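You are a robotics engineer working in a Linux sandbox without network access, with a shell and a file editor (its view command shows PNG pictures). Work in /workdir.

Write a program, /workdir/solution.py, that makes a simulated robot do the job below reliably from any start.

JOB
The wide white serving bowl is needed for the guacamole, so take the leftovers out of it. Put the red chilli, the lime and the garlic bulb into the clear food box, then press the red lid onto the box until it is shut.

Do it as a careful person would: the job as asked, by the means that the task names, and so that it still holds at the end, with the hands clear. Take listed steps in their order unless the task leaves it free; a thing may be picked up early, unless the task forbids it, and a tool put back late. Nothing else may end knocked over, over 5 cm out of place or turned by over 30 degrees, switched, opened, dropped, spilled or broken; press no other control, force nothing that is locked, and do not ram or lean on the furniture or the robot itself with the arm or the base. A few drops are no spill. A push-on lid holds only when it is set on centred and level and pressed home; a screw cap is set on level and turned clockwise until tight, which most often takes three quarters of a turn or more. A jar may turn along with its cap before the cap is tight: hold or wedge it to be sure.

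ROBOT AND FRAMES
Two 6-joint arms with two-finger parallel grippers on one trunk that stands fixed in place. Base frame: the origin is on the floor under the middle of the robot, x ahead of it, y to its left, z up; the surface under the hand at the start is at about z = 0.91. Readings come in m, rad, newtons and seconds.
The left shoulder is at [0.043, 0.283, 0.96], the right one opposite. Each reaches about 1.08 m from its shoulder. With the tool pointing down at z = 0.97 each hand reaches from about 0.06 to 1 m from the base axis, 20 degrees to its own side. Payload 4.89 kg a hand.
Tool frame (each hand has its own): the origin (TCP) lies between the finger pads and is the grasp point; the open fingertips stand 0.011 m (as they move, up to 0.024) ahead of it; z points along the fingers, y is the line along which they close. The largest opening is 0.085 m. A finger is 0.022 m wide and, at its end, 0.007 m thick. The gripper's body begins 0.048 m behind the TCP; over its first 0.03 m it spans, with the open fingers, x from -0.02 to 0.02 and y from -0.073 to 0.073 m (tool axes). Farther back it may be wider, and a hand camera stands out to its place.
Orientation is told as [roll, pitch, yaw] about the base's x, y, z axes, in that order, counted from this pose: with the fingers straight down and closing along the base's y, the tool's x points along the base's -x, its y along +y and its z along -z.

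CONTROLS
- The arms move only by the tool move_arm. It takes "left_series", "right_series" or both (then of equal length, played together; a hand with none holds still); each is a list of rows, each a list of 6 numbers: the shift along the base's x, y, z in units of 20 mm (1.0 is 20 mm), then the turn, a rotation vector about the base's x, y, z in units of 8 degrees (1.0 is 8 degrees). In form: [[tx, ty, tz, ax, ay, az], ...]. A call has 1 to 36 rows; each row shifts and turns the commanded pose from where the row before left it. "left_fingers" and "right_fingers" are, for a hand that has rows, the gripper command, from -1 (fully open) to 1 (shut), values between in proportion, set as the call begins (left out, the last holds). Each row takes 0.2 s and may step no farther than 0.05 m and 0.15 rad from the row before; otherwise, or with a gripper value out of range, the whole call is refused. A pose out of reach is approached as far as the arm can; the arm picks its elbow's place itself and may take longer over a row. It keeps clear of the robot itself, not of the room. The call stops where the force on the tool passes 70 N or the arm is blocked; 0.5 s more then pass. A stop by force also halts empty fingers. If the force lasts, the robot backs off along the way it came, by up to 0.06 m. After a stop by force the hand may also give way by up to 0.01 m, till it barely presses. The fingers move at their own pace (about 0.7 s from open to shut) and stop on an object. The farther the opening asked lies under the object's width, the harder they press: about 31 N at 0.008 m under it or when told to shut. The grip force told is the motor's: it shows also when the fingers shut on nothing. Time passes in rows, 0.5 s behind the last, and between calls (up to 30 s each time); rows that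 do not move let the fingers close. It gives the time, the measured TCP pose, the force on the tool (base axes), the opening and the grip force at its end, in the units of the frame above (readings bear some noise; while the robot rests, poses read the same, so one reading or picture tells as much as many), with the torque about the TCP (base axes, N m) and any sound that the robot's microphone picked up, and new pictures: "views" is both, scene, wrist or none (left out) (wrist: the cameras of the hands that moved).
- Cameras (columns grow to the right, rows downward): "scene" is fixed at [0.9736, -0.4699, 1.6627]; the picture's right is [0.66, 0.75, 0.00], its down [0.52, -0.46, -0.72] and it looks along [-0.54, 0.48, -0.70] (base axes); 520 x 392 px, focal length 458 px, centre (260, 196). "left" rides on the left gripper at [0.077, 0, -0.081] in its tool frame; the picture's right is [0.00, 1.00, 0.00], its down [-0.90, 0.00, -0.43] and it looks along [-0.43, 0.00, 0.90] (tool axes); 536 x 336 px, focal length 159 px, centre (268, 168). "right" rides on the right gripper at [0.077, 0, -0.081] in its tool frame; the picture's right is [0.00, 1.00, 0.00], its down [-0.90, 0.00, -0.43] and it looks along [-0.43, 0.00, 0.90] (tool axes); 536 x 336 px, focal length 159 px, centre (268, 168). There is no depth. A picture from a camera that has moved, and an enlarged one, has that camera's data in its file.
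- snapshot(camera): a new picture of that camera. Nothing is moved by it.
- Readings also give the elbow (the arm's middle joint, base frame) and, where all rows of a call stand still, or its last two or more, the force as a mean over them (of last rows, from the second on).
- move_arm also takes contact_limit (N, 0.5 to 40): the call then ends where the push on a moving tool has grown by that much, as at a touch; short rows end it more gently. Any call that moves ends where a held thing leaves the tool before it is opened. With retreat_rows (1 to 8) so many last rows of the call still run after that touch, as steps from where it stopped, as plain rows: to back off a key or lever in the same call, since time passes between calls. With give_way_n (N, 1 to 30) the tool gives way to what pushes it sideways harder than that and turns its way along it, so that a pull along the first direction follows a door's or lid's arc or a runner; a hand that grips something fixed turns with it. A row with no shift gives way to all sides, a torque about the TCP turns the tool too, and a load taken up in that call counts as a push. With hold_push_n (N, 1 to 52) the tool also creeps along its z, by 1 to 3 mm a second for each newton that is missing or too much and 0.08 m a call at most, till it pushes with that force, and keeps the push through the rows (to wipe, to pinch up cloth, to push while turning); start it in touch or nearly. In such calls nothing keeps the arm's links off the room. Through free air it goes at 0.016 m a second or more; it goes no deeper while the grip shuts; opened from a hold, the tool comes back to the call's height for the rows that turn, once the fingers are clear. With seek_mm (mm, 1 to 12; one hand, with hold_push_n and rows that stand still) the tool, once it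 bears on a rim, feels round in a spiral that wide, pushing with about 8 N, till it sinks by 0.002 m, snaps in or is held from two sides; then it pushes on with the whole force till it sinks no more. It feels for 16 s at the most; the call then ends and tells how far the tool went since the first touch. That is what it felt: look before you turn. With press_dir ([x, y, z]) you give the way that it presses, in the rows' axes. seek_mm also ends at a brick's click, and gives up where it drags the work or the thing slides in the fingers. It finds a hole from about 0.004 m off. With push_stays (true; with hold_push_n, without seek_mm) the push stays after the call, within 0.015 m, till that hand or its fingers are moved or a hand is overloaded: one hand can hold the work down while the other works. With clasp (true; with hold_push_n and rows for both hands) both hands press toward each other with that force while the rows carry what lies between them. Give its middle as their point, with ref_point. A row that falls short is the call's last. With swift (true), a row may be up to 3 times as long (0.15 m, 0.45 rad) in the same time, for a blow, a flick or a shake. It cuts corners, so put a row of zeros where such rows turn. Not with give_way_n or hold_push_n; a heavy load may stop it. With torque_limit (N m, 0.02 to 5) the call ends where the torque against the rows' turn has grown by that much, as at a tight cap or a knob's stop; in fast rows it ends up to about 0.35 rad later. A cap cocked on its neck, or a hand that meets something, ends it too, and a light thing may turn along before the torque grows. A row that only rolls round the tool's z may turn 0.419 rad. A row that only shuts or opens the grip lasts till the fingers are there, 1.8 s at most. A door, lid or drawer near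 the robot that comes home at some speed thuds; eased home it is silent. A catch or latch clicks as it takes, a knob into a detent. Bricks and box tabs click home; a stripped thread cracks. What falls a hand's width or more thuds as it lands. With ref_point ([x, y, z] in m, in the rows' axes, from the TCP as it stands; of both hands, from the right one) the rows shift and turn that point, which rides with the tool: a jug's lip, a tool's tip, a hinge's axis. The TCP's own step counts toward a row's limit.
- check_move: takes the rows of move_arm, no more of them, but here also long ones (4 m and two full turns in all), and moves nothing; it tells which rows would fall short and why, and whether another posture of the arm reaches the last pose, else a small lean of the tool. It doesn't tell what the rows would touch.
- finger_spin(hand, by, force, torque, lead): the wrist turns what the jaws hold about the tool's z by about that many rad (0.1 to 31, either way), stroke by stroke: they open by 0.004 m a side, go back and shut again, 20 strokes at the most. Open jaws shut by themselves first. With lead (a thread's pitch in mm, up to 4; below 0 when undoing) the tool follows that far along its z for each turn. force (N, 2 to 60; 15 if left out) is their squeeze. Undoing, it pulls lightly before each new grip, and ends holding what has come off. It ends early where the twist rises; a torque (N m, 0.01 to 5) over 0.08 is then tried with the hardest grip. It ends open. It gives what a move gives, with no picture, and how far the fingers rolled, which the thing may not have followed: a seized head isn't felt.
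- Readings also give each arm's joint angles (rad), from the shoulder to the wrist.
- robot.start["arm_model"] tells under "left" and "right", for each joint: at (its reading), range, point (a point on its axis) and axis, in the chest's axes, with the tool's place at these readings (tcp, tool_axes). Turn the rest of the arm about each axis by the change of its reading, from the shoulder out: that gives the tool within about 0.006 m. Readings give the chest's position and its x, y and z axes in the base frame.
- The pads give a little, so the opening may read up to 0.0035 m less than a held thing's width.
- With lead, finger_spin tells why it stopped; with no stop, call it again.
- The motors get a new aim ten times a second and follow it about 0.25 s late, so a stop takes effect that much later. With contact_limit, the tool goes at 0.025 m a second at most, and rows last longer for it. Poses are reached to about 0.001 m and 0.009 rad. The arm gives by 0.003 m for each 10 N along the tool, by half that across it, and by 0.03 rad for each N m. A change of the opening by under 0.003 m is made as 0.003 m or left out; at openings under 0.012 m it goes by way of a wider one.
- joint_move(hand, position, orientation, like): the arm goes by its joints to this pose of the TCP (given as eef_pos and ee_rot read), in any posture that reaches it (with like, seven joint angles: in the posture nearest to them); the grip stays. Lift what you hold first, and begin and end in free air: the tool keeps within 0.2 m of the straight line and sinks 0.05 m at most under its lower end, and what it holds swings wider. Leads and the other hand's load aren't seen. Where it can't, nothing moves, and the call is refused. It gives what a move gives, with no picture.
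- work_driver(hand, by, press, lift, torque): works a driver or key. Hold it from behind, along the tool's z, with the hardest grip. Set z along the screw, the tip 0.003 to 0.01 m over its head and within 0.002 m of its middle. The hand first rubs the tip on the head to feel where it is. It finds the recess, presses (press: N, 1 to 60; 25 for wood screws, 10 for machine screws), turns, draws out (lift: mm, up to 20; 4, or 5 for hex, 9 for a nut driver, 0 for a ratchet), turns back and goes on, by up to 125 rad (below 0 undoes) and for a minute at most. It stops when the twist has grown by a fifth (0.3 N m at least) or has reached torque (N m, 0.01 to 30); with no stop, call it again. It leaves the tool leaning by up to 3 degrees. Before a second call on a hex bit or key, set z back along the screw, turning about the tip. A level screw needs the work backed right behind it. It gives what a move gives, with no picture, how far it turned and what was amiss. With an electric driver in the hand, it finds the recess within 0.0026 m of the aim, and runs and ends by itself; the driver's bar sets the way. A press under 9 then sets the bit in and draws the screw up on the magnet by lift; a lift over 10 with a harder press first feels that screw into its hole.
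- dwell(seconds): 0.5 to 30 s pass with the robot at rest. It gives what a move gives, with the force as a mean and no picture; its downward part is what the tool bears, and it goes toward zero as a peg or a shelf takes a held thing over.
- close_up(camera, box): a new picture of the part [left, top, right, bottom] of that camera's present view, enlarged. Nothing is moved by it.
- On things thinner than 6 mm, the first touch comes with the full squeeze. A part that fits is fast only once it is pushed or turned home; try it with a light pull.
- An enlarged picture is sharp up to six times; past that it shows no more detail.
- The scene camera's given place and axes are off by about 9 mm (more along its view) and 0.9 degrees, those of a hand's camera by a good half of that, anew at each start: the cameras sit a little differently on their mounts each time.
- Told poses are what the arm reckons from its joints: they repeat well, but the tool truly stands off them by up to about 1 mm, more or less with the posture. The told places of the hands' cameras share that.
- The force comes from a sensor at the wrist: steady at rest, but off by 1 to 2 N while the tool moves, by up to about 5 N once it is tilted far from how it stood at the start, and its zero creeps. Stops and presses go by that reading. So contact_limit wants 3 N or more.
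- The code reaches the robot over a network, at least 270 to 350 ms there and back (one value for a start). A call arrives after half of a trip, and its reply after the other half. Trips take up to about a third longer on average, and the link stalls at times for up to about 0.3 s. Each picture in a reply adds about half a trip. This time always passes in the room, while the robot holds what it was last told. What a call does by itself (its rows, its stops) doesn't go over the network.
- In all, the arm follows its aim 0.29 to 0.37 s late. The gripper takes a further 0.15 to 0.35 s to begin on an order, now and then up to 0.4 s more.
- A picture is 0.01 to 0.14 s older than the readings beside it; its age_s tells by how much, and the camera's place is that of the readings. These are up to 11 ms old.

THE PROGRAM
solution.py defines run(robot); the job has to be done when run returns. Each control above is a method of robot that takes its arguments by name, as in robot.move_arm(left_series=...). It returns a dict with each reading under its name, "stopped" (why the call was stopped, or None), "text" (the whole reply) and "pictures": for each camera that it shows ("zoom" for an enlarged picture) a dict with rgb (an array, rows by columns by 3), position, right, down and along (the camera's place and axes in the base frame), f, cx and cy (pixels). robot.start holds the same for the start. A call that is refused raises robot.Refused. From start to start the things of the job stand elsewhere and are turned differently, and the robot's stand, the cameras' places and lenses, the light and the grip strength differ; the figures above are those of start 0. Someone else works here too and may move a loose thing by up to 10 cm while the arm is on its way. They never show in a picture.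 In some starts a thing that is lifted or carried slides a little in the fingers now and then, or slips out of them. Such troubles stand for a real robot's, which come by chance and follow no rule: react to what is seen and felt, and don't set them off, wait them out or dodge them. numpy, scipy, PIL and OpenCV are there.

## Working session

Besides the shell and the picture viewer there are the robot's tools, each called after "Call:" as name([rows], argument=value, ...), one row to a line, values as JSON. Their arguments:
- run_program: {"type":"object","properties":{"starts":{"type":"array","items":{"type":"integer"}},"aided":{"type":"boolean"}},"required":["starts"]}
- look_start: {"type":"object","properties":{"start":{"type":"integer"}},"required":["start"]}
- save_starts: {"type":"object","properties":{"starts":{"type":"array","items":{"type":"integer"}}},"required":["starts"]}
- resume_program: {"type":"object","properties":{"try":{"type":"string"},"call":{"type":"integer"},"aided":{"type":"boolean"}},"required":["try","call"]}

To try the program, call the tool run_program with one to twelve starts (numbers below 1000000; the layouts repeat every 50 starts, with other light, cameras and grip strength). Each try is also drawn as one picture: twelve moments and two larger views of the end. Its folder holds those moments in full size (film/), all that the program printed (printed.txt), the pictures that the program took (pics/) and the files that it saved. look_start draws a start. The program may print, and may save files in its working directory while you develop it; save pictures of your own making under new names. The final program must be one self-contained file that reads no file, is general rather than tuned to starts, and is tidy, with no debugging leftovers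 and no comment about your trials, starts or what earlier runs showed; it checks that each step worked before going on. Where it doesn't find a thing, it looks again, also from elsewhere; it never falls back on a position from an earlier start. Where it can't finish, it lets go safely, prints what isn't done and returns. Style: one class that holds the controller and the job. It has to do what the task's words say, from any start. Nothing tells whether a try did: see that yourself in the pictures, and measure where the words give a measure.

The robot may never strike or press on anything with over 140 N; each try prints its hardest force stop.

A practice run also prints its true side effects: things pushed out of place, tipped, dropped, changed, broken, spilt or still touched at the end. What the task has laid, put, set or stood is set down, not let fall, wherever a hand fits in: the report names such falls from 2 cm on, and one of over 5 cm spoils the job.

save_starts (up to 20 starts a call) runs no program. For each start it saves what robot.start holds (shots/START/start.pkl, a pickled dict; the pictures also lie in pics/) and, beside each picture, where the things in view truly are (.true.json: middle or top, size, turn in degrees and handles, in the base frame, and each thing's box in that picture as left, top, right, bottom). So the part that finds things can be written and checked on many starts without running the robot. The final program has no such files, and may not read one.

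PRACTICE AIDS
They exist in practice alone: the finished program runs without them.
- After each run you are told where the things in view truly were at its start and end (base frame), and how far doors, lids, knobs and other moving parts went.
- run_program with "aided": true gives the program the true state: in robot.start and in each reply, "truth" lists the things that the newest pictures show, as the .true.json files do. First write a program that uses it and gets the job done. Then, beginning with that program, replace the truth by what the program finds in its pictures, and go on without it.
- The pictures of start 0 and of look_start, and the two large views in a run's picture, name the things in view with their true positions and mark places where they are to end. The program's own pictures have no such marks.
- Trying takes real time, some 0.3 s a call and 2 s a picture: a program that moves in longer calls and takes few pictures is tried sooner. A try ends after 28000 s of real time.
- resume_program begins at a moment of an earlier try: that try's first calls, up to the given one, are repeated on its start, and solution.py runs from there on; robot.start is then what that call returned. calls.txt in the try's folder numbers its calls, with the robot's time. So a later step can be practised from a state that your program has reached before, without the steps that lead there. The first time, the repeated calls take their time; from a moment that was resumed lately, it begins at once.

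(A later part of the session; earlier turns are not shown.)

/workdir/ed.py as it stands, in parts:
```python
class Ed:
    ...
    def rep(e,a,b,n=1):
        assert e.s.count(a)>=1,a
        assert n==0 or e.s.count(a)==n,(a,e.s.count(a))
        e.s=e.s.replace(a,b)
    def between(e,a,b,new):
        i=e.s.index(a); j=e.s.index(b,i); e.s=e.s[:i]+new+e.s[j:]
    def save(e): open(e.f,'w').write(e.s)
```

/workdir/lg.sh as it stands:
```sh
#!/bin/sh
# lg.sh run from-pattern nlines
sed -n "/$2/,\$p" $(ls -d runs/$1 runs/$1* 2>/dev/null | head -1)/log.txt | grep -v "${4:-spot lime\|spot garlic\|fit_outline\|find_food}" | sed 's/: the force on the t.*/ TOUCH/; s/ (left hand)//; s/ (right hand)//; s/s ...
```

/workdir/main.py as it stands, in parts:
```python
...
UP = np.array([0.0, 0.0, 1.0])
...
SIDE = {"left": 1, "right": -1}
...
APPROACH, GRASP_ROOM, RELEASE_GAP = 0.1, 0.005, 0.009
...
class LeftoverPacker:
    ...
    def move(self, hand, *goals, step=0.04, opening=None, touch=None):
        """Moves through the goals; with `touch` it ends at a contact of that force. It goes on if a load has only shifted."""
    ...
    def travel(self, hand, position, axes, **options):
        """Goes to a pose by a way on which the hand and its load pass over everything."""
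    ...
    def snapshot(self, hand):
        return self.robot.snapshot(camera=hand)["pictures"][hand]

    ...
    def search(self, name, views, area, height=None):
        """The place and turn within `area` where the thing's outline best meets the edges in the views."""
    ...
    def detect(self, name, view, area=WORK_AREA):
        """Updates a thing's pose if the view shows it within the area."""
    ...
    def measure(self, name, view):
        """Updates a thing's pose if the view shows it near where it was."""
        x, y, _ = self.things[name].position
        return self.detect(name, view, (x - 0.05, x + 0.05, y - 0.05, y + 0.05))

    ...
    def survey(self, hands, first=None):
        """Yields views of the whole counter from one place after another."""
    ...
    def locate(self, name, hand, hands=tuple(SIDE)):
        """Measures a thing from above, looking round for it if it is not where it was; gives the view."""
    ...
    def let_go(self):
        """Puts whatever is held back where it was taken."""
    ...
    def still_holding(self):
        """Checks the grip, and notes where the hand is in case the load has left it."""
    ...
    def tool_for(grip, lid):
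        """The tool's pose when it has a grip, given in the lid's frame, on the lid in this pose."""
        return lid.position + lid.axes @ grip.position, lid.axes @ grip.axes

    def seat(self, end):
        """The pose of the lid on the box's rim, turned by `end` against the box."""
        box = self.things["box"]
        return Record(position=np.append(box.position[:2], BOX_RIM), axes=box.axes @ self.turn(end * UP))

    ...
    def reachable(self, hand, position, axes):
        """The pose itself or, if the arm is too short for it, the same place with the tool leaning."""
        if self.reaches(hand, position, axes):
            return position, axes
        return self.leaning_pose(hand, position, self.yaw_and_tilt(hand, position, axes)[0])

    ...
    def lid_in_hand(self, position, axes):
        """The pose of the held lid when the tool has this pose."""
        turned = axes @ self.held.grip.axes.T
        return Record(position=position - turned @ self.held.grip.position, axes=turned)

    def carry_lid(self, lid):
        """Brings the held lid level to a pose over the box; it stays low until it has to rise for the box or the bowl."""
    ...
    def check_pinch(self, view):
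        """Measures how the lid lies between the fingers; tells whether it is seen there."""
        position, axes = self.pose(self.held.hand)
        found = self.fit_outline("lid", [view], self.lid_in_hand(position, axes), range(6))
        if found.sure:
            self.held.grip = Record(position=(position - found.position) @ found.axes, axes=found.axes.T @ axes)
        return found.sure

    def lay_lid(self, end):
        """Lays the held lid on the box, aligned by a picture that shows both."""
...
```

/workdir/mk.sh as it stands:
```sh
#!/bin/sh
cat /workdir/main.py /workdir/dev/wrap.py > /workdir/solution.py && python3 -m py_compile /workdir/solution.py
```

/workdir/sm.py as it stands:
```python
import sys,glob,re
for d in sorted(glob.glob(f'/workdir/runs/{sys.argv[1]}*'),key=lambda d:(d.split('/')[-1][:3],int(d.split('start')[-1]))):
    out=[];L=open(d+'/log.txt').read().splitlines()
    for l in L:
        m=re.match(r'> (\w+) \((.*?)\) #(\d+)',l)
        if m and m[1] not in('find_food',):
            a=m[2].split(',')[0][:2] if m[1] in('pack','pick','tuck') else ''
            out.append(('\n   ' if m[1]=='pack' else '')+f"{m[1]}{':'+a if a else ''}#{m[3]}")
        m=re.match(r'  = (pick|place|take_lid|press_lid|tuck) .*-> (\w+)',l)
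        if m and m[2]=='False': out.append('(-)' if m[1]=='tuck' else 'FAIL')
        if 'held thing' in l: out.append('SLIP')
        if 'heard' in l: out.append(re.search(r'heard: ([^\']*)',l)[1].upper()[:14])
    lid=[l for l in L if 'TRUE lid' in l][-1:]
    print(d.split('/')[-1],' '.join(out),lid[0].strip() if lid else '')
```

```bash
cd /workdir && ./lg.sh 065_start110 "> lay_lid" 40 "spot lime\|spot garlic\|TRUE"; grep THING runs/065_start110/log.txt; ls runs/065_start110/pics | tail -32
```

```text
> lay_lid (0) #160
#161 t=366.4 r rows=16 [0.4372, 0.003, 1.0232] [-0.002, 0.005, -0.665] w=0.012/24.5 F=[0.2, -0.5, -0.5]   E=[0.5, -0.3, -0.6]
= fit_outline box -> {position=[0.4365, 0.0316, 0.968] axes=R(h=142.7,z=[0.0, 0.0, 1.0]) share=0.1379 sure=False}
= fit_outline box -> {position=[0.4113, -0.0069, 0.968] axes=R(h=90.2,z=[0.0, 0.0, 1.0]) share=0.3902 sure=False}
= fit_outline box -> {position=[0.4365, 0.0316, 0.968] axes=R(h=142.7,z=[0.0, 0.0, 1.0]) share=0.1379 sure=False}
= fit_outline box -> {position=[0.411, -0.326, 0.968] axes=R(h=90.0,z=[0.0, 0.0, 1.0]) share=0.6091 sure=True}
#163 t=372.4 r rows=18 [0.3877, -0.3444, 1.0234] [0.0, 0.009, -1.573] w=0.012/24.8 F=[-0.5, 0.6, -0.4]   E=[-0.1, -0.1, 0.2]
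= fit_outline box -> {position=[0.4144, -0.3151, 0.968] axes=R(h=90.2,z=[0.0, 0.0, 1.0]) share=0.3222 sure=False}
= fit_outline box -> {position=[0.394, -0.3113, 0.968] axes=R(h=0.0,z=[0.0, 0.0, 1.0]) share=0.0112 sure=False}
= fit_outline box -> {position=[0.4144, -0.3151, 0.968] axes=R(h=90.2,z=[0.0, 0.0, 1.0]) share=0.3222 sure=False}
= fit_outline box -> {position=[0.6394, -0.4574, 0.968] axes=R(h=0.1,z=[0.0, 0.0, 1.0]) share=0.2966 sure=False}
#165 t=375.8 r rows=5 [0.412, -0.3833, 1.0672] [-0.002, 0.007, -1.573] w=0.012/25.6 F=[0.1, 0.3, 0.1]   E=[0.5, 0.1, 0.2]
= fit_outline box -> {position=[0.4161, -0.3429, 0.968] axes=R(h=93.8,z=[0.0, 0.0, 1.0]) share=0.1358 sure=False}
= fit_outline box -> {position=[0.3988, -0.3119, 0.968] axes=R(h=0.1,z=[0.0, 0.0, 1.0]) share=0.0632 sure=False}
= fit_outline box -> {position=[0.4157, -0.3405, 0.968] axes=R(h=93.2,z=[0.0, 0.0, 1.0]) share=0.1585 sure=False}
= fit_outline box -> {position=[0.678, -0.4486, 0.968] axes=R(h=90.1,z=[0.0, 0.0, 1.0]) share=0.1908 sure=False}
#168 t=381.6 r rows=14 [0.6073, -0.0, 1.1483] [-0.005, 0.005, -0.007] w=0.012/24.9 F=[-0.5, -0.6, -0.7]   E=[-0.7, 0.3, -0.9]
= fit_outline box -> {position=[0.411, -0.326, 0.968] axes=R(h=90.0,z=[0.0, 0.0, 1.0]) share=0.0000 sure=False}
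= fit_outline box -> {position=[0.8607, 0.5546, 0.968] axes=R(h=64.6,z=[0.0, 0.0, 1.0]) share=0.2119 sure=False}
#170 t=386.6 r rows=14 [0.5576, 0.2173, 1.1465] [0.052, 0.051, -1.504] w=0.012/25.2 F=[-0.2, 0.5, 0.1]   E=[-0.4, 0.1, 0.7]
= fit_outline box -> {position=[0.411, -0.326, 0.968] axes=R(h=90.0,z=[0.0, 0.0, 1.0]) share=0.0000 sure=False}
= fit_outline box -> {position=[0.646, 0.3439, 0.968] axes=R(h=9.8,z=[0.0, 0.0, 1.0]) share=0.0990 sure=False}
#172 t=392.0 r rows=15 [0.6074, -0.2709, 1.1489] [-0.003, 0.007, -0.005] w=0.012/24.8 F=[0.0, 0.6, -0.4]   E=[0.5, -1.0, -0.1]
= fit_outline box -> {position=[0.411, -0.326, 0.968] axes=R(h=90.0,z=[0.0, 0.0, 1.0]) share=0.0000 sure=False}
= fit_outline box -> {position=[0.4985, -0.0024, 0.968] axes=R(h=155.0,z=[0.0, 0.0, 1.0]) share=0.6022 sure=True}
#174 t=396.2 r rows=10 [0.5561, -0.003, 1.0669] [-0.003, 0.007, -0.007] w=0.012/24.7 F=[0.0, -0.5, 0.3]   E=[0.2, 0.3, -0.0]
= fit_outline box -> {position=[0.4982, -0.0024, 0.968] axes=R(h=154.9,z=[0.0, 0.0, 1.0]) share=0.9029 sure=True}
#176 t=399.2 r rows=7 [0.5226, -0.0244, 1.0671] [-0.002, 0.004, -0.442] w=0.012/24.8 F=[0.2, 0.7, -0.3]   E=[0.4, 0.8, 0.2]
= fit_outline box -> {position=[0.4988, -0.0024, 0.968] axes=R(h=154.9,z=[0.0, 0.0, 1.0]) share=0.8977 sure=True}
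= fit_outline lid -> {position=[0.5414, 0.0131, 1.0293] axes=R(h=154.6,z=[0.01, 0.02, 1.0]) share=0.9504 sure=True}
grip [0.0011, 0.0427, 0.0369] [-1.7989e+02 -1.2000e-01  1.1100e+00]
= check_pinch  -> True
#178 t=402.5 r rows=9 [0.4804, -0.0406, 1.0096] [0.019, 0.0, -0.441] w=0.012/24.7 F=[-0.8, 0.0, 0.0]   E=[-0.3, -0.1, 0.6]
#179 t=403.7 r rows=1 [0.4804, -0.0406, 1.0096] [0.019, 0.0, -0.441] w=0.012/24.8 F=[-1.0, 0.0, 0.0]   E=[0.0, 0.0, 0.0]
#180 t=405.3 r rows=1 [0.4804, -0.0406, 1.0096] [0.019, 0.0, -0.441] w=0.0211/0.0 F=[-1.1, 0.3, 0.2]   E=[0.0, 0.0, 0.0]
#181 t=406.9 r rows=3 [0.4804, -0.0405, 1.0343] [0.019, 0.0, -0.441] w=0.0211/0.1 F=[0.0, 0.1, -0.1]   E=[0.0, 0.1, -0.3]
= lay_lid  -> None
#182 t=408.7 r rows=4 [0.5522, -0.027, 1.0709] [-0.004, 0.002, -0.441] w=0.0211/0.1 F=[-0.6, -0.3, -0.3]   E=[0.3, -0.6, -1.2]
= fit_outline lid -> {position=[0.491, 0.0175, 0.91] axes=R(h=154.6,z=[0.0, 0.0, 1.0]) share=0.2988 sure=False}
= rough_lid  -> {position=[0.4985, -0.0032, 0.9645] axes=R(h=-25.2,z=[-0.02, -0.14, 0.99]) error=0.0001}
      THING chilli [0.644, 0.254, 0.928] [0.123, 0.018, 0.02] [0.915, 0.941]
      THING food box [0.507, -0.024, 0.94] [0.162, 0.09, 0.061] [0.91, 0.971]
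      THING lime [0.615, 0.277, 0.941] [0.059, 0.048, 0.046] [0.918, 0.964]
      THING garlic bulb [0.595, 0.233, 0.948] [0.056, 0.056, 0.051] [0.903, 0.994]
      THING serving bowl [0.64, 0.25, 0.96] [0.25, 0.246, 0.1] [0.91, 1.01]
      THING lid [0.58, -0.21, 0.918] [0.17, 0.098, 0.017] [0.91, 0.927]
      THING black phone [0.778, -0.204, 0.914] [0.14, 0.068, 0.009] [0.91, 0.919]
      THING scored avocado cube [0.931, -0.262, 0.952] [0.024, 0.023, 0.024] [0.94, 0.964]
      THING potato masher [0.66, 0.62, 0.94] [0.257, 0.09, 0.06] [0.91, 0.97]
      THING fork [0.74, 0.62, 0.921] [0.195, 0.025, 0.022] [0.91, 0.932]
      THING small avocado half [0.95, -0.25, 0.95] [0.068, 0.054, 0.031] [0.935, 0.966]
      THING steel measuring spoon [0.795, 0.62, 0.919] [0.125, 0.03, 0.019] [0.91, 0.929]
      THING blue glass mixing bowl [1.007, 0.181, 0.964] [0.241, 0.241, 0.108] [0.91, 1.018]
      THING big avocado half [0.958, -0.103, 0.955] [0.097, 0.069, 0.04] [0.934, 0.975]
      THING striped chopping board [0.997, -0.165, 0.922] [0.5, 0.332, 0.025] [0.91, 0.935]
      THING dish of diced onion [0.89, 0.62, 0.933] [0.09, 0.088, 0.046] [0.91, 0.956]
      THING avocado cube [1.036, 0.183, 0.936] [0.02, 0.045, 0.013] [0.928, 0.944]
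196_right.json
196_right.png
198_zoom.json
198_zoom.png
199_right.json
199_right.png
202_right.json
202_right.png
204_right.json
204_right.png
206_right.json
206_right.png
208_zoom.json
208_zoom.png
211_right.json
211_right.png
217_zoom.json
217_zoom.png
219_zoom.json
219_zoom.png
221_zoom.json
221_zoom.png
225_left.json
225_left.png
231_left.json
231_left.png
233_left.json
233_left.png
240_zoom.json
240_zoom.png
242_zoom.json
242_zoom.png
```

```bash
cd /workdir && python3 -c "
from PIL import Image
import glob
fs=['runs/065_start110/pics/%s.png'%n for n in ('196_right','199_right','202_right','204_right')]
ims=[Image.open(f).convert('RGB') for f in fs]
W=Image.new('RGB',(1072,672))
for i,m in enumerate(ims): W.paste(m,((i%2)*536,(i//2)*336))
W.save('/tmp/v.png')
"; grep -n "snapshot\|close_up" runs/065_start110/calls.txt | tail -22 | cut -c1-100
```

```text
147:147 334.0 s close_up
150:150 342.6 s close_up
152:152 348.3 s snapshot
154:154 351.1 s close_up
156:156 353.5 s snapshot
162:162 366.7 s snapshot
164:164 372.7 s snapshot
166:166 376.2 s close_up
167:167 376.8 s snapshot
169:169 381.9 s snapshot
171:171 387.0 s snapshot
173:173 392.3 s snapshot
175:175 396.6 s close_up
177:177 399.5 s snapshot
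183:183 409.0 s close_up
185:185 412.3 s close_up
187:187 415.2 s close_up
190:190 425.0 s snapshot
196:196 436.3 s snapshot
198:198 439.0 s snapshot
204:204 447.5 s close_up
206:206 450.8 s close_up
```

View /tmp/v.png

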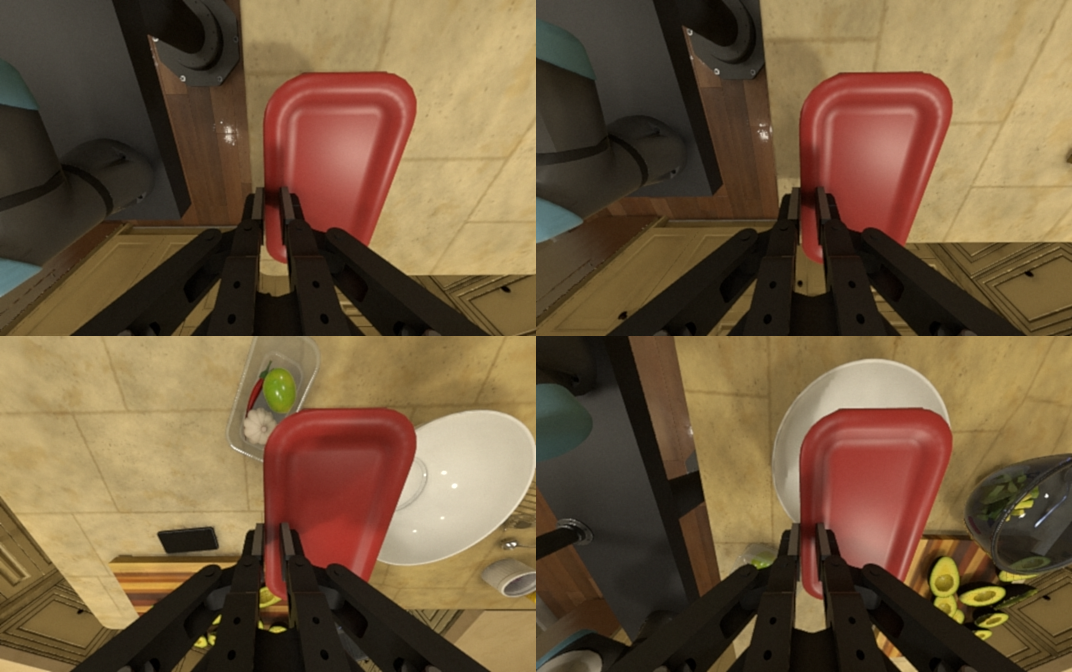

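```bash
cd /workdir && python3 - <<'E'
import glob,re,numpy as np
sh=[];miss=0;n=0
for f in sorted(glob.glob('runs/06[0-4]_*/log.txt'))+sorted(glob.glob('runs/05[5-9]_*/log.txt')):
    L=open(f).read().splitlines()
    for i,l in enumerate(L):
        if l.startswith('> lay_lid'):
            j=i+1; got=[]
            while j<len(L) and '= lay_lid' not in L[j]:
                m=re.search(r'fit_outline box.*share=([\d.]+) sure=(\w+)',L[j])
                if m: got.append((float(m[1]),m[2]))
                j+=1
            if got:
                n+=1
                s=[g[0] for g in got if g[1]=='True']
                if s: sh.append(max(s))
                else: miss+=1; print(f,got)
print(n,miss,np.round(np.sort(sh)[:20],2),np.median(sh))
E
```

```text
71 0 [0.62 0.64 0.65 0.66 0.66 0.67 0.68 0.69 0.7  0.7  0.7  0.72 0.72 0.76
 0.76 0.78 0.79 0.8  0.82 0.83] 0.8906
```

```bash
cd /workdir && cp main.py main_065.py && python3 - <<'E'
from ed import Ed
e=Ed()
e.rep('''    def measure(self, name, view):
        """Updates a thing's pose if the view shows it near where it was."""
        x, y, _ = self.things[name].position
        return self.detect(name, view, (x - 0.05, x + 0.05, y - 0.05, y + 0.05))
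''','''    def measure(self, name, view, reach=0.05):
        """Updates a thing's pose if the view shows it near where it was."""
        x, y, _ = self.things[name].position
        return self.detect(name, view, (x - reach, x + reach, y - reach, y + reach))
''')
e.rep('''            self.detect(name, self.view(hand, self.snapshot(hand)))
        return np.linalg.norm((self.things[name].position - before)[:2]) > tolerance''','''            self.measure(name, self.view(hand, self.snapshot(hand)), MOVED_AT_MOST)
        return np.linalg.norm((self.things[name].position - before)[:2]) > tolerance''')
e.rep('''WORK_AREA = (0.30, 1.00, -0.62, 0.58)
''','''WORK_AREA = (0.30, 1.00, -0.62, 0.58)
MOVED_AT_MOST = 0.12
''')
e.rep('''    def survey(self, hands, first=None):''','''    def survey(self, first=None):''')
e.rep('''            if hand not in hands:
                hand = hands[0]
                if SIDE[hand] * y < -0.3:
                    continue
''','')
e.rep('''    def locate(self, name, hand, hands=tuple(SIDE)):''','''    def locate(self, name, hand):''')
e.rep('''others = self.survey(hands)''','''others = self.survey()''')
e.rep('''self.survey(tuple(SIDE), lost_at)''','''self.survey(lost_at)''')
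e.rep('''            self.travel(hand, *self.reachable(hand, position - APPROACH * axes[:, 2], axes))
            self.move(hand, (position - 0.003 * UP, axes), step=0.005, touch=3)''','''            if self.held.name == "lid":
                self.carry_lid(self.lid_in_hand(position, axes))
            else:
                self.travel(hand, *self.reachable(hand, position - APPROACH * axes[:, 2], axes))
        if self.still_holding():
            self.move(hand, (position - 0.003 * UP, axes), step=0.005, touch=3)''')
e.rep('''"""Brings the held lid level to a pose over the box; it stays low until it has to rise for the box or the bowl."""''','''"""Brings the held lid over a place; it stays low until it has to rise for the box or the bowl."""''')
e.between('''    def lay_lid(self, end):''','''        position, axes = self.tool_for(held.grip, self.seat(end))
        self.move(hand, (np.append''','''    def lay_lid(self, end):
        """Lays the held lid on the box, aligned by a picture that shows both; without one it puts the lid back and seeks the box."""
        held, hand = self.held, self.held.hand
        for spread in (1, 1, 1.7, 1.7):
            box, beside = self.things["box"], self.seat(end)
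            position, axes = self.tool_for(held.grip, beside)
            beside.position += spread * (0.45 * (beside.position - position) - 0.018 * axes[:, 0]) * (1, 1, 0)
            self.carry_lid(beside)
            if not self.still_holding():
                return
            view = self.view(hand, self.snapshot(hand))
            seen = self.measure("box", view) or self.measure("box", view, MOVED_AT_MOST)
            if seen and self.check_pinch(view) and np.linalg.norm(self.things["box"].position - box.position) < 0.012:
                break
        else:
            self.let_go()
            self.locate("box", hand)
            return
''')
e.save()
E
cat ed.py; sed -n '/def lay_lid/,/def nudge_lid/p' main.py; sed -n '/def let_go/,/def still_holding/p' main.py
```

```text
class Ed:
    def __init__(e,f='/workdir/main.py'): e.f=f; e.s=open(f).read()
    def rep(e,a,b,n=1):
        assert e.s.count(a)>=1,a
        assert n==0 or e.s.count(a)==n,(a,e.s.count(a))
        e.s=e.s.replace(a,b)
    def between(e,a,b,new):
        i=e.s.index(a); j=e.s.index(b,i); e.s=e.s[:i]+new+e.s[j:]
    def save(e): open(e.f,'w').write(e.s)
    def lay_lid(self, end):
        """Lays the held lid on the box, aligned by a picture that shows both; without one it puts the lid back and seeks the box."""
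        held, hand = self.held, self.held.hand
        for spread in (1, 1, 1.7, 1.7):
            box, beside = self.things["box"], self.seat(end)
            position, axes = self.tool_for(held.grip, beside)
            beside.position += spread * (0.45 * (beside.position - position) - 0.018 * axes[:, 0]) * (1, 1, 0)
            self.carry_lid(beside)
            if not self.still_holding():
                return
            view = self.view(hand, self.snapshot(hand))
            seen = self.measure("box", view) or self.measure("box", view, MOVED_AT_MOST)
            if seen and self.check_pinch(view) and np.linalg.norm(self.things["box"].position - box.position) < 0.012:
                break
        else:
            self.let_go()
            self.locate("box", hand)
            return
        position, axes = self.tool_for(held.grip, self.seat(end))
        self.move(hand, (np.append(position[:2], self.aim[hand][0][2] - 0.005), axes), (position + 0.001 * UP, axes), step=0.012)
        self.move(hand, (position + 0.001 * UP, axes))
        self.release()
        self.shift(hand, 0.025 * UP, step=0.012)

    def nudge_lid(self, hand):
    def let_go(self):
        """Puts whatever is held back where it was taken."""
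        if self.still_holding():
            hand, (position, axes) = self.held.hand, self.held.taken_at
            if self.held.name == "lid":
                self.carry_lid(self.lid_in_hand(position, axes))
            else:
                self.travel(hand, *self.reachable(hand, position - APPROACH * axes[:, 2], axes))
        if self.still_holding():
            self.move(hand, (position - 0.003 * UP, axes), step=0.005, touch=3)
            self.release()
            self.shift(hand, -0.04 * axes[:, 2], step=0.012)

    def still_holding(self):
```

```bash
cd /workdir && python3 - <<'E'
from ed import Ed
e=Ed()
e.rep('''        self.move(hand, (np.append(position[:2], self.aim[hand][0][2] - 0.005), axes), (position + 0.001 * UP, axes), step=0.012)
        self.move(hand, (position + 0.001 * UP, axes))
''','''        over, laid = (np.append(position[:2], self.aim[hand][0][2] - 0.005), axes), (position + 0.001 * UP, axes)
        if self.move(hand, over, laid, step=0.012):
            self.move(hand, laid)
''')
e.save()
E
./mk.sh && cat dev/stale.py >> solution.py && python3 -c "import ast;ast.parse(open('solution.py').read())" && echo ok
```

```text
ok
```

Call:
run_program(starts=[114,106,110,115,116,117], aided=true)

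```text
start 114: the program ran to its end; ended at 505 s after 246 calls; force stops 0; side effects: none; picture: runs/066_start114/film.png
truly, at the start (base frame, m): chilli middle [0.694, 0.204, 0.928], turned -108.0 degrees; food box middle [0.688, -0.016, 0.94], turned 175.0 degrees; lime middle [0.665, 0.227, 0.941], turned -34.0 degrees; garlic bulb middle [0.645, 0.183, 0.948], turned -41.0 degrees; serving bowl middle [0.69, 0.2, 0.96], turned -90.0 degrees; lid middle [0.707, -0.21, 0.918], turned -90.0 degrees
truly, at the end (base frame, m): chilli middle [0.69, -0.037, 0.922], turned -180.0 degrees; food box middle [0.689, -0.014, 0.94], turned 175.0 degrees; lime middle [0.666, -0.007, 0.938], turned 78.0 degrees; garlic bulb middle [0.717, -0.01, 0.94], turned -132.0 degrees; potato masher middle [0.71, 0.57, 0.94], turned -90.0 degrees
Stopped, because the box was not found. Not done: lid.
sim time 505.2 calls 246

start 106: the program ran to its end; ended at 510 s after 239 calls; force stops 0; side effects: none; picture: runs/066_start106/film.png
truly, at the start (base frame, m): chilli middle [0.744, 0.154, 0.928], turned -108.0 degrees; food box middle [0.671, -0.142, 0.94], turned -111.0 degrees; lime middle [0.715, 0.177, 0.941], turned -34.0 degrees; garlic bulb middle [0.695, 0.133, 0.948], turned -41.0 degrees; serving bowl middle [0.74, 0.15, 0.96], turned -90.0 degrees
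truly, at the end (base frame, m): chilli middle [0.696, -0.146, 0.922], turned -109.0 degrees; food box middle [0.673, -0.139, 0.94], turned -111.0 degrees; lime middle [0.654, -0.166, 0.937], turned -152.0 degrees; garlic bulb middle [0.677, -0.114, 0.94], turned -40.0 degrees; potato masher middle [0.76, 0.52, 0.94], turned -90.0 degrees
truly, parts that move: second worktop cupboard drawer slides from 0 (shut) to 340 (open) mm: 0 at the start, 0 to 0 on the way, 0 at the end; fourth worktop cupboard drawer slides from 0 (shut) to 340 (open) mm: 0 at the start, 0 to 0 on the way, 0 at the end
Stopped, because the box was not found. Not done: lid.
sim time 509.8 calls 239

start 110: the program ran to its end; ended at 441 s after 211 calls; force stops 0; side effects: none; picture: runs/066_start110/film.png
truly, at the start (base frame, m): chilli middle [0.644, 0.254, 0.928], turned -108.0 degrees; food box middle [0.507, -0.024, 0.94], turned 148.0 degrees; lime middle [0.615, 0.277, 0.941], turned -34.0 degrees; garlic bulb middle [0.595, 0.233, 0.948], turned -41.0 degrees; serving bowl middle [0.64, 0.25, 0.96], turned -90.0 degrees; lid middle [0.58, -0.21, 0.918], turned -90.0 degrees
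truly, at the end (base frame, m): chilli middle [0.48, 0.002, 0.923], turned 154.0 degrees; food box middle [0.491, 0.024, 0.94], turned 156.0 degrees; lime middle [0.477, 0.036, 0.937], turned 45.0 degrees; garlic bulb middle [0.525, 0.015, 0.94], turned -126.0 degrees; potato masher middle [0.66, 0.62, 0.94], turned -90.0 degrees; fork middle [0.74, 0.62, 0.921], turned -90.0 degrees; serving bowl middle [0.64, 0.25, 0.96], turned -90.0 degrees
Stopped, because the box was not found. Not done: lid.
sim time 440.9 calls 211

start 115: the program ran to its end; ended at 419 s after 188 calls; force stops 0; side effects: none; picture: runs/066_start115/film.png
truly, at the start (base frame, m): chilli middle [0.694, 0.154, 0.928], turned -108.0 degrees; food box middle [0.746, -0.08, 0.94], turned 96.0 degrees; lime middle [0.665, 0.177, 0.941], turned -34.0 degrees; garlic bulb middle [0.645, 0.133, 0.948], turned -41.0 degrees; lid middle [0.466, -0.26, 0.918], turned -90.0 degrees
truly, at the end (base frame, m): food box middle [0.746, -0.08, 0.94], turned 97.0 degrees; lime middle [0.744, -0.087, 0.937], turned -163.0 degrees; garlic bulb middle [0.737, -0.04, 0.942], turned 6.0 degrees; potato masher middle [0.71, 0.52, 0.94], turned -90.0 degrees
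truly, parts that move: fourth worktop cupboard drawer slides from 0 (shut) to 340 (open) mm: 0 at the start, 0 to 0 on the way, 0 at the end; third worktop cupboard drawer slides from 0 (shut) to 340 (open) mm: 0 at the start, 0 to 0 on the way, 0 at the end
sim time 418.9 calls 188

start 116: the program ran to its end; ended at 443 s after 215 calls; force stops 0; side effects: none; picture: runs/066_start116/film.png
truly, at the start (base frame, m): chilli middle [0.644, 0.204, 0.928], turned -108.0 degrees; food box middle [0.579, -0.05, 0.94], turned -3.0 degrees; lime middle [0.615, 0.227, 0.941], turned -34.0 degrees; garlic bulb middle [0.595, 0.183, 0.948], turned -41.0 degrees; lid middle [0.492, -0.21, 0.918], turned -90.0 degrees; serving bowl middle [0.64, 0.2, 0.96], turned -90.0 degrees
truly, at the end (base frame, m): chilli middle [0.582, -0.073, 0.922], turned -174.0 degrees; food box middle [0.579, -0.051, 0.94], turned -3.0 degrees; lime middle [0.548, -0.044, 0.937], turned 81.0 degrees; garlic bulb middle [0.603, -0.045, 0.94], turned -99.0 degrees
sim time 443.0 calls 215

start 117: the program ran to its end; ended at 428 s after 205 calls; force stops 0; side effects: box was pushed out of place; picture: runs/066_start117/film.png
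truly, at the start (base frame, m): chilli middle [0.694, 0.204, 0.928], turned -108.0 degrees; food box middle [0.565, -0.048, 0.94], turned 64.0 degrees; lime middle [0.665, 0.227, 0.941], turned -34.0 degrees; garlic bulb middle [0.645, 0.183, 0.948], turned -41.0 degrees; serving bowl middle [0.69, 0.2, 0.96], turned -90.0 degrees
truly, at the end (base frame, m): chilli middle [0.542, -0.03, 0.922], turned -113.0 degrees; food box middle [0.519, -0.02, 0.94], turned 69.0 degrees; potato masher middle [0.71, 0.57, 0.94], turned -90.0 degrees
truly, parts that move: third worktop cupboard drawer slides from 0 (shut) to 340 (open) mm: 0 at the start, 0 to 0 on the way, 0 at the end; fourth worktop cupboard drawer slides from 0 (shut) to 340 (open) mm: 0 at the start, 0 to 0 on the way, 0 at the end
Stopped, because the box was not found. Not done: lid.
sim time 428.1 calls 205
```

```bash
cd /workdir && python3 sm.py 066; ./lg.sh 066_start114 "> lay_lid" 70 "spot lime\|spot garlic"
```

```text
066_start106 
   pack:ch#9 set_aside#16 pick:ga#16 pick:ch#31 place#39 tuck:ch#55 tuck:ch#63 (-) 
   pack:li#63 pick:li#66 FAIL pick:li#71 place#79 tuck:li#106 
   pack:ga#112 pick:ga#115 place#123 take_lid#139 FAIL take_lid#143 lay_lid#149 SLIP take_lid#152 lay_lid#158 SLIP take_lid#161 lay_lid#167 nudge_lid#177 press_lid#184 FAIL take_lid#188 lay_lid#194 SLIP take_lid#197 lay_lid#203 let_go#211 SLIP let_go#237 TRUE lid ([0.691, -0.152, 0.976], -115.0, 12)
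066_start110 
   pack:ch#9 set_aside#15 pick:ga#15 pick:ch#30 place#38 tuck:ch#55 tuck:ch#63 (-) 
   pack:li#63 pick:li#66 FAIL pick:li#71 place#79 tuck:li#102 
   pack:ga#108 pick:ga#111 place#119 take_lid#135 FAIL take_lid#139 lay_lid#145 press_lid#159 FAIL take_lid#166 lay_lid#173 let_go#181 let_go#209 TRUE lid ([0.492, 0.024, 0.971], -24.0, 0)
066_start114 
   pack:ch#9 set_aside#15 pick:ga#15 SLIP set_aside#30 pick:ga#30 pick:ch#48 place#56 tuck:ch#72 (-) 
   pack:li#72 pick:li#75 FAIL pick:li#80 place#88 tuck:li#114 
   pack:ga#120 pick:ga#123 place#131 take_lid#150 FAIL take_lid#154 lay_lid#160 let_go#169 take_lid#180 lay_lid#186 press_lid#194 FAIL take_lid#201 lay_lid#207 let_go#215 let_go#244 TRUE lid ([0.689, -0.013, 0.971], -6.0, 0)
066_start115 
   pack:ch#9 set_aside#16 pick:ga#16 pick:ch#31 place#39 tuck:ch#55 tuck:ch#63 (-) 
   pack:li#63 pick:li#66 FAIL pick:li#74 place#82 tuck:li#103 
   pack:ga#111 pick:ga#114 place#122 take_lid#156 FAIL take_lid#160 FAIL take_lid#165 lay_lid#172 press_lid#182 SNAP TRUE lid ([0.746, -0.08, 0.969], -83.0, 0)
066_start116 
   pack:ch#9 set_aside#15 pick:ga#15 pick:ch#31 place#39 tuck:ch#55 tuck:ch#63 (-) 
   pack:li#63 pick:li#66 FAIL pick:li#74 place#82 tuck:li#102 
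   pack:ga#108 pick:ga#111 place#119 take_lid#135 FAIL take_lid#139 lay_lid#145 let_go#153 take_lid#164 lay_lid#170 press_lid#178 FAIL take_lid#183 lay_lid#189 nudge_lid#203 press_lid#210 SNAP TRUE lid ([0.579, -0.051, 0.969], -3.0, 0)
066_start117 
   pack:ch#9 set_aside#15 pick:ga#15 pick:ch#31 place#39 tuck:ch#55 tuck:ch#63 (-) 
   pack:li#63 pick:li#66 FAIL pick:li#71 place#79 tuck:li#100 
   pack:ga#106 pick:ga#109 place#117 take_lid#136 FAIL take_lid#140 lay_lid#146 press_lid#156 FAIL take_lid#160 lay_lid#166 let_go#174 let_go#203 TRUE lid ([0.519, -0.02, 0.971], -111.0, 0)
> lay_lid (3.1416) #160
TRUE chilli ([0.69, -0.039, 0.922], -179.0, 111)
TRUE lid ([0.628, -0.02, 0.993], 157.0, 2)
#161 t=334.8 r rows=36 [0.6127, -0.0597, 1.0232] [-0.002, 0.004, -0.394] w=0.0121/43.9 F=[0.3, -0.4, -0.2]   E=[-0.2, 0.5, -0.7]
TRUE lid ([0.62, 0.001, 0.992], 157.0, 2)
#162 t=336.1 r rows=2 [0.6048, -0.0386, 1.023] [-0.002, 0.004, -0.394] w=0.0121/44.1 F=[0.7, -1.1, -0.3]   E=[0.5, 0.1, -0.2]
= fit_outline box -> {position=[0.597, -0.0103, 0.968] axes=R(h=157.5,z=[0.0, 0.0, 1.0]) share=0.0000 sure=False}
= fit_outline box -> {position=[0.5888, -0.0602, 0.968] axes=R(h=88.0,z=[0.0, 0.0, 1.0]) share=0.0119 sure=False}
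= fit_outline box -> {position=[0.597, -0.0103, 0.968] axes=R(h=157.5,z=[0.0, 0.0, 1.0]) share=0.0000 sure=False}
= fit_outline box -> {position=[0.4915, -0.0853, 0.968] axes=R(h=89.9,z=[0.0, 0.0, 1.0]) share=0.2016 sure=False}
TRUE lime ([0.665, -0.008, 0.938], 78.0, 12)
#164 t=338.5 r rows=3 [0.6048, -0.0387, 1.0232] [-0.002, 0.004, -0.396] w=0.0121/43.5 F=[0.5, -0.7, -0.2]   E=[0.0, -0.1, 0.2]
= fit_outline box -> {position=[0.597, -0.0103, 0.968] axes=R(h=157.5,z=[0.0, 0.0, 1.0]) share=0.0000 sure=False}
= fit_outline box -> {position=[0.592, -0.0603, 0.968] axes=R(h=88.0,z=[0.0, 0.0, 1.0]) share=0.0000 sure=False}
= fit_outline box -> {position=[0.597, -0.0103, 0.968] axes=R(h=157.5,z=[0.0, 0.0, 1.0]) share=0.0000 sure=False}
= fit_outline box -> {position=[0.4915, -0.0956, 0.968] axes=R(h=89.9,z=[0.0, 0.0, 1.0]) share=0.2188 sure=False}
TRUE lid ([0.637, 0.009, 0.993], 157.0, 2)
#166 t=340.9 r rows=3 [0.6212, -0.0307, 1.0234] [0.0, 0.004, -0.394] w=0.0121/43.0 F=[0.5, -0.7, -0.5]   E=[-0.4, 0.2, 0.2]
= fit_outline box -> {position=[0.597, -0.0103, 0.968] axes=R(h=157.5,z=[0.0, 0.0, 1.0]) share=0.0000 sure=False}
= fit_outline box -> {position=[0.5953, 0.0139, 0.968] axes=R(h=91.8,z=[0.0, 0.0, 1.0]) share=0.0625 sure=False}
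= fit_outline box -> {position=[0.597, -0.0103, 0.968] axes=R(h=157.5,z=[0.0, 0.0, 1.0]) share=0.0000 sure=False}
= fit_outline box -> {position=[0.4965, -0.1257, 0.968] axes=R(h=90.0,z=[0.0, 0.0, 1.0]) share=0.2174 sure=False}
#168 t=343.2 r rows=3 [0.6214, -0.0303, 1.0235] [-0.002, 0.004, -0.394] w=0.0121/44.0 F=[0.3, -0.7, -0.3]   E=[0.2, 0.4, 0.1]
= fit_outline box -> {position=[0.5994, -0.0032, 0.968] axes=R(h=157.6,z=[0.0, 0.0, 1.0]) share=0.0128 sure=False}
= fit_outline box -> {position=[0.5961, 0.0148, 0.968] axes=R(h=92.0,z=[0.0, 0.0, 1.0]) share=0.0263 sure=False}
= fit_outline box -> {position=[0.5994, -0.0032, 0.968] axes=R(h=157.6,z=[0.0, 0.0, 1.0]) share=0.0128 sure=False}
= fit_outline box -> {position=[0.4965, -0.0931, 0.968] axes=R(h=90.0,z=[0.0, 0.0, 1.0]) share=0.1795 sure=False}
> let_go () #169
TRUE chilli ([0.689, -0.039, 0.922], -180.0, 112)
TRUE lid ([0.707, -0.211, 0.992], -90.0, 2)
#170 t=352.4 r rows=36 [0.7489, -0.2091, 1.0236] [-0.002, 0.004, 1.574] w=0.0121/43.7 F=[0.5, -0.1, -0.3]   E=[0.4, -1.7, 0.1]
TRUE lid ([0.706, -0.21, 0.919], -90.0, 0)
#171 t=356.9 r rows=17 [0.7489, -0.2083, 0.9478] [0.002, 0.002, 1.572] w=0.0121/44.4 F=[0.3, -0.1, 1.0] row 17: the force on thet  E=[0.0, 0.8, 4.7]
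TRUE chilli ([0.689, -0.039, 0.922], -180.0, 113)
TRUE lid ([0.706, -0.21, 0.918], -90.0, 0)
#172 t=358.4 r rows=1 [0.7489, -0.2083, 0.9477] [0.002, 0.0, 1.572] w=0.0211/0.0 F=[0.5, -0.1, 0.0]   E=[0.0, 0.0, -0.1]
#173 t=360.1 r rows=4 [0.7489, -0.2087, 0.9884] [0.002, 0.0, 1.572] w=0.0211/0.0 F=[0.2, -0.5, -0.5]   E=[0.0, -0.4, 0.7]
= let_go  -> None
#174 t=363.3 r rows=11 [0.5969, 0.0469, 1.0671] [0.002, 0.002, 1.572] w=0.0211/0.2 F=[0.5, -0.6, -0.3]   E=[0.2, 0.6, -0.5]
= fit_outline box -> {position=[0.6006, -0.0032, 0.968] axes=R(h=157.5,z=[0.0, 0.0, 1.0]) share=0.0135 sure=False}
= fit_outline box -> {position=[0.6547, -0.0104, 0.968] axes=R(h=175.0,z=[0.0, 0.0, 1.0]) share=0.3487 sure=False}
= fit_outline box -> {position=[0.6003, -0.0016, 0.968] axes=R(h=157.2,z=[0.0, 0.0, 1.0]) share=0.0203 sure=False}
= fit_outline box -> {position=[0.6869, -0.0129, 0.968] axes=R(h=175.2,z=[0.0, 0.0, 1.0]) share=0.7697 sure=True}
#177 t=367.2 r rows=5 [0.6869, 0.0438, 1.0669] [0.002, 0.002, 1.572] w=0.0211/0.0 F=[-0.2, -0.5, 0.5]   E=[0.0, -0.5, -0.2]
= fit_outline box -> {position=[0.6869, -0.0134, 0.968] axes=R(h=174.9,z=[0.0, 0.0, 1.0]) share=0.9737 sure=True}
= lay_lid  -> None
TRUE chilli ([0.689, -0.039, 0.922], -180.0, 114)
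#179 t=370.0 r rows=7 [0.7052, -0.152, 1.0589] [0.002, 0.0, 1.572] w=0.0211/0.0 F=[0.1, -0.3, 0.0]   E=[-0.4, -0.2, 0.0]
= fit_outline lid -> {position=[0.7055, -0.2083, 0.91] axes=R(h=90.2,z=[0.0, 0.0, 1.0]) share=1.0000 sure=True}
= off_seat  -> (0.2941,-0.0610)
= plan_pinch  -> {cost=1.7423 hand=right side=1 grip={position=[0.0, 0.0432, 0.0374] axes=R(h=-0.0,z=[0.0, 0.0, -1.0])} end=0}
> take_lid ({cost=1.7423 hand=right side=1 grip={position=[0.0, 0.0432, 0.0374] axes=R(h=-0.0,z=[0.0, 0.0, -1.0])} end=0}) #180
TRUE chilli ([0.689, -0.039, 0.922], -180.0, 115)
#181 t=376.8 r rows=25 [0.6621, -0.2086, 1.0173] [0.0, -0.004, -1.571] w=0.0246/0.1 F=[0.3, -0.3, -0.2]   E=[-0.1, 0.4, -0.0]
= fit_outline lid -> {position=[0.7052, -0.2083, 0.91] axes=R(h=90.0,z=[0.0, 0.0, 1.0]) share=0.8590 sure=True}
#183 t=378.4 r rows=1 [0.6613, -0.2085, 0.9915] [0.0, -0.004, -1.569] w=0.0246/0.0 F=[0.6, -0.4, 0.3]   E=[-0.5, -0.0, -0.8]
#184 t=380.9 r rows=8 [0.6617, -0.2084, 0.9552] [0.0, -0.004, -1.569] w=0.0246/0.0 F=[0.5, -0.6, 0.0]   E=[0.4, 0.1, 0.7]
TRUE lid ([0.707, -0.21, 0.918], -90.0, 0)
#185 t=384.0 r rows=11 [0.6616, -0.2088, 0.9461] [0.002, -0.004, -1.569] w=0.0246/0.0 F=[-0.1, -0.5, 0.3] row 11: the force on thet  E=[-0.1, -0.4, 2.9]
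TRUE chilli ([0.689, -0.039, 0.922], -180.0, 116)
TRUE lid ([0.705, -0.21, 0.918], -90.0, 0)
#186 t=385.7 r rows=1 [0.6616, -0.2088, 0.9466] [0.002, -0.003, -1.578] w=0.0121/44.2 F=[-0.3, -0.7, 2.1]   E=[0.0, 0.0, 0.5]
= take_lid  -> True
> lay_lid (0) #186
TRUE lid ([0.708, 0.003, 0.995], -6.0, 0)
#187 t=392.5 r rows=29 [0.7026, -0.0388, 1.0236] [-0.004, 0.002, -0.098] w=0.0121/44.1 F=[0.4, -0.5, -0.5]   E=[-0.1, -0.2, -0.3]
= fit_outline box -> {position=[0.6877, -0.0127, 0.968] axes=R(h=175.3,z=[0.0, 0.0, 1.0]) share=0.9701 sure=True}
= fit_outline lid -> {position=[0.707, 0.0055, 0.9854] axes=R(h=174.2,z=[0.0, 0.01, 1.0]) share=0.8991 sure=True}
grip [-0.0, 0.0449, 0.0377] [-1.798e+02 -5.000e-02  3.800e-01]
= check_pinch  -> True
```

```bash
cd /workdir && ./lg.sh 066_start117 "> lay_lid" 60 "spot lime\|spot garlic"; grep -n "STALE" runs/066_start117/log.txt
```

```text
> lay_lid (0) #146
TRUE chilli ([0.543, -0.03, 0.922], -114.0, 113)
TRUE food box ([0.52, -0.02, 0.94], 68.0, 0)
TRUE lime ([0.503, -0.043, 0.942], -23.0, 47)
TRUE garlic bulb ([0.529, 0.013, 0.94], -28.0, 0)
TRUE lid ([0.48, 0.027, 0.993], -121.0, 1)
#147 t=317.3 r rows=18 [0.5172, 0.0059, 1.0227] [0.005, -0.003, 1.039] w=0.0121/21.8 F=[-0.1, -1.0, -1.0]   E=[0.3, 0.3, -1.2]
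= fit_outline box -> {position=[0.4834, 0.0055, 0.968] axes=R(h=50.9,z=[0.0, 0.0, 1.0]) share=0.0476 sure=False}
= fit_outline box -> {position=[0.5204, -0.0197, 0.968] axes=R(h=68.2,z=[0.0, 0.0, 1.0]) share=0.8148 sure=True}
= fit_outline lid -> {position=[0.4793, 0.0272, 0.9846] axes=R(h=59.8,z=[-0.0, 0.02, 1.0]) share=0.8571 sure=True}
grip [0.0001, -0.044, 0.0375] [-0.3  -0.9   1.04]
= check_pinch  -> True
TRUE lid ([0.509, 0.004, 0.994], -112.0, 1)
#149 t=319.8 r rows=4 [0.5498, -0.0121, 1.0232] [0.024, -0.016, 1.188] w=0.0121/21.9 F=[-0.5, -0.8, -0.8]   E=[-0.0, -0.4, 0.4]
= fit_outline box -> {position=[0.5196, -0.0192, 0.968] axes=R(h=68.3,z=[0.0, 0.0, 1.0]) share=0.9846 sure=True}
= fit_outline lid -> {position=[0.5087, 0.0048, 0.987] axes=R(h=68.3,z=[-0.03, 0.01, 1.0]) share=0.8600 sure=True}
grip [-0.0004, -0.0455, 0.0348] [-0.28 -0.79  3.13]
= check_pinch  -> True
TRUE lid ([0.52, -0.02, 0.979], -112.0, 2)
#151 t=322.1 r rows=4 [0.5614, -0.0367, 1.0068] [0.06, -0.012, 1.187] w=0.0121/21.6 F=[0.0, -0.6, -0.6]   E=[-0.4, -0.1, 0.3]
#152 t=323.3 r rows=1 [0.5614, -0.0366, 1.007] [0.06, -0.012, 1.187] w=0.0121/21.8 F=[-0.2, -0.2, -0.4]   E=[0.0, 0.1, 0.2]
TRUE lid ([0.52, -0.02, 0.971], -112.0, 0)
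#153 t=324.9 r rows=1 [0.5614, -0.0366, 1.0069] [0.06, -0.012, 1.187] w=0.0213/0.1 F=[-0.2, -0.2, 0.3]   E=[0.0, 0.0, -0.1]
#154 t=326.4 r rows=3 [0.5614, -0.0368, 1.0312] [0.06, -0.012, 1.187] w=0.0213/0.1 F=[-0.5, -0.1, -0.7]   E=[0.0, -0.2, -0.7]
= lay_lid  -> None
#155 t=328.2 r rows=4 [0.5409, 0.0335, 1.0711] [0.007, -0.002, 1.187] w=0.0213/0.1 F=[0.3, -0.6, -0.3]   E=[0.7, 0.3, 0.3]
= fit_outline lid -> {position=[0.5349, -0.023, 0.91] axes=R(h=68.2,z=[0.0, 0.0, 1.0]) share=0.2622 sure=False}
= rough_lid  -> {position=[0.5155, -0.0246, 0.9683] axes=R(h=-113.0,z=[-0.28, -0.01, 0.96]) error=0.0001}
= fit_outline lid -> {position=[0.5198, -0.0199, 0.963] axes=R(h=68.1,z=[-0.0, 0.01, 1.0]) share=1.0000 sure=True}
= off_seat  -> (0.0009,-0.0075)
> STALE press ['box', 'lid'] [ 0.037 -0.047  0.   ]
> press_lid (right) #156
#157 t=331.5 r rows=5 [0.5569, -0.0671, 1.0288] [0.007, -0.003, 1.187] w=0.0/16.5 F=[-0.1, 0.0, 0.0]   E=[-0.4, -0.1, 0.5]
= fit_outline lid -> {position=[0.5099, -0.012, 0.91] axes=R(h=67.0,z=[0.0, 0.0, 1.0]) share=0.0676 sure=False}
= rough_lid  -> {position=[0.5205, -0.0206, 0.9708] axes=R(h=-113.2,z=[-0.06, -0.01, 1.0]) error=0.0001}
= fit_outline lid -> {position=[0.5569, -0.0671, 0.963] axes=R(h=55.7,z=[-0.0, 0.01, 1.0]) share=0.0000 sure=False}
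= fit_outline lid -> {position=[0.5198, -0.0192, 0.9647] axes=R(h=-112.0,z=[-0.06, 0.03, 1.0]) share=0.9149 sure=True}
= press_lid right -> False
#159 t=334.4 r rows=5 [0.5408, 0.034, 1.0628] [0.005, 0.0, 1.187] w=0.0/16.9 F=[-0.1, -1.4, -0.7]   E=[-0.3, 0.4, -1.1]
= fit_outline lid -> {position=[0.5263, -0.0371, 0.91] axes=R(h=63.6,z=[0.0, 0.0, 1.0]) share=0.1295 sure=False}
= rough_lid  -> {position=[0.5166, -0.023, 0.9652] axes=R(h=-113.0,z=[-0.19, -0.04, 0.98]) error=0.0001}
= fit_outline lid -> {position=[0.5196, -0.0202, 0.9632] axes=R(h=68.1,z=[-0.0, 0.01, 1.0]) share=1.0000 sure=True}
= off_seat  -> (0.0758,-0.0074)
= plan_pinch  -> {cost=1.3874 hand=right side=-1 grip={position=[0.0, -0.0432, 0.0374] axes=R(h=180.0,z=[0.0, 0.0, -1.0])} end=0}
> take_lid ({cost=1.3874 hand=right side=-1 grip={position=[0.0, -0.0432, 0.0374] axes=R(h=180.0,z=[0.0, 0.0, -1.0])} end=0}) #160
#161 t=337.5 r rows=4 [0.5593, -0.0353, 1.07] [0.002, 0.005, 1.187] w=0.024/0.0 F=[-0.3, -0.4, -0.2]   E=[0.2, 0.1, 0.1]
= fit_outline lid -> {position=[0.5194, -0.0244, 0.91] axes=R(h=68.2,z=[0.0, 0.0, 1.0]) share=0.3526 sure=False}
= rough_lid  -> {position=[0.518, -0.0185, 0.9629] axes=R(h=-111.7,z=[-0.03, -0.0, 1.0]) error=0.0007}
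= fit_outline lid -> {position=[0.5196, -0.0196, 0.9624] axes=R(h=68.3,z=[-0.01, 0.02, 1.0]) share=0.9742 sure=True}
#163 t=339.4 r rows=1 [0.5588, -0.034, 1.0453] [-0.009, 0.012, 1.195] w=0.024/0.0 F=[-0.4, -0.4, -0.2]   E=[-0.1, -0.2, 0.7]
#164 t=342.0 r rows=8 [0.5588, -0.0353, 1.0081] [-0.009, 0.012, 1.195] w=0.024/0.0 F=[-0.1, -0.5, -0.5]   E=[-0.3, -0.7, -0.2]
#165 t=344.8 r rows=9 [0.559, -0.0351, 0.9993] [-0.009, 0.01, 1.195] w=0.024/0.2 F=[-0.5, -0.7, 2.0]   E=[0.1, 0.4, 1.2]
TRUE chilli ([0.542, -0.03, 0.922], -113.0, 116)
TRUE food box ([0.519, -0.02, 0.94], 69.0, 0)
TRUE lime ([0.502, -0.042, 0.942], -23.0, 48)
TRUE garlic bulb ([0.527, 0.014, 0.94], -28.0, 0)
TRUE lid ([0.519, -0.02, 0.97], -111.0, 0)
#166 t=346.3 r rows=1 [0.559, -0.0349, 0.9998] [-0.009, 0.01, 1.195] w=0.0121/21.9 F=[-0.7, -0.7, 2.8]   E=[0.0, 0.2, 0.5]
= take_lid  -> True
> lay_lid (0) #166
26:> STALE first box ['box'] [-0.06   0.067  0.   ]
27:> STALE first bowl ['bowl'] [-0.009  0.09   0.   ]
28:> STALE first lid ['lid'] [-0.085  0.028  0.   ]
164:> STALE pick ['bowl'] [0.023 0.066 0.   ]
201:> STALE place ['box'] [-0.067 -0.019  0.   ]
239:> STALE tuck ['box'] [0.001 0.05  0.   ]
324:> STALE pinch ['lid'] [ 0.005 -0.08   0.   ]
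349:> STALE lay ['box'] [-0.075  0.05   0.   ]
380:> STALE press ['box', 'lid'] [ 0.037 -0.047  0.   ]
```

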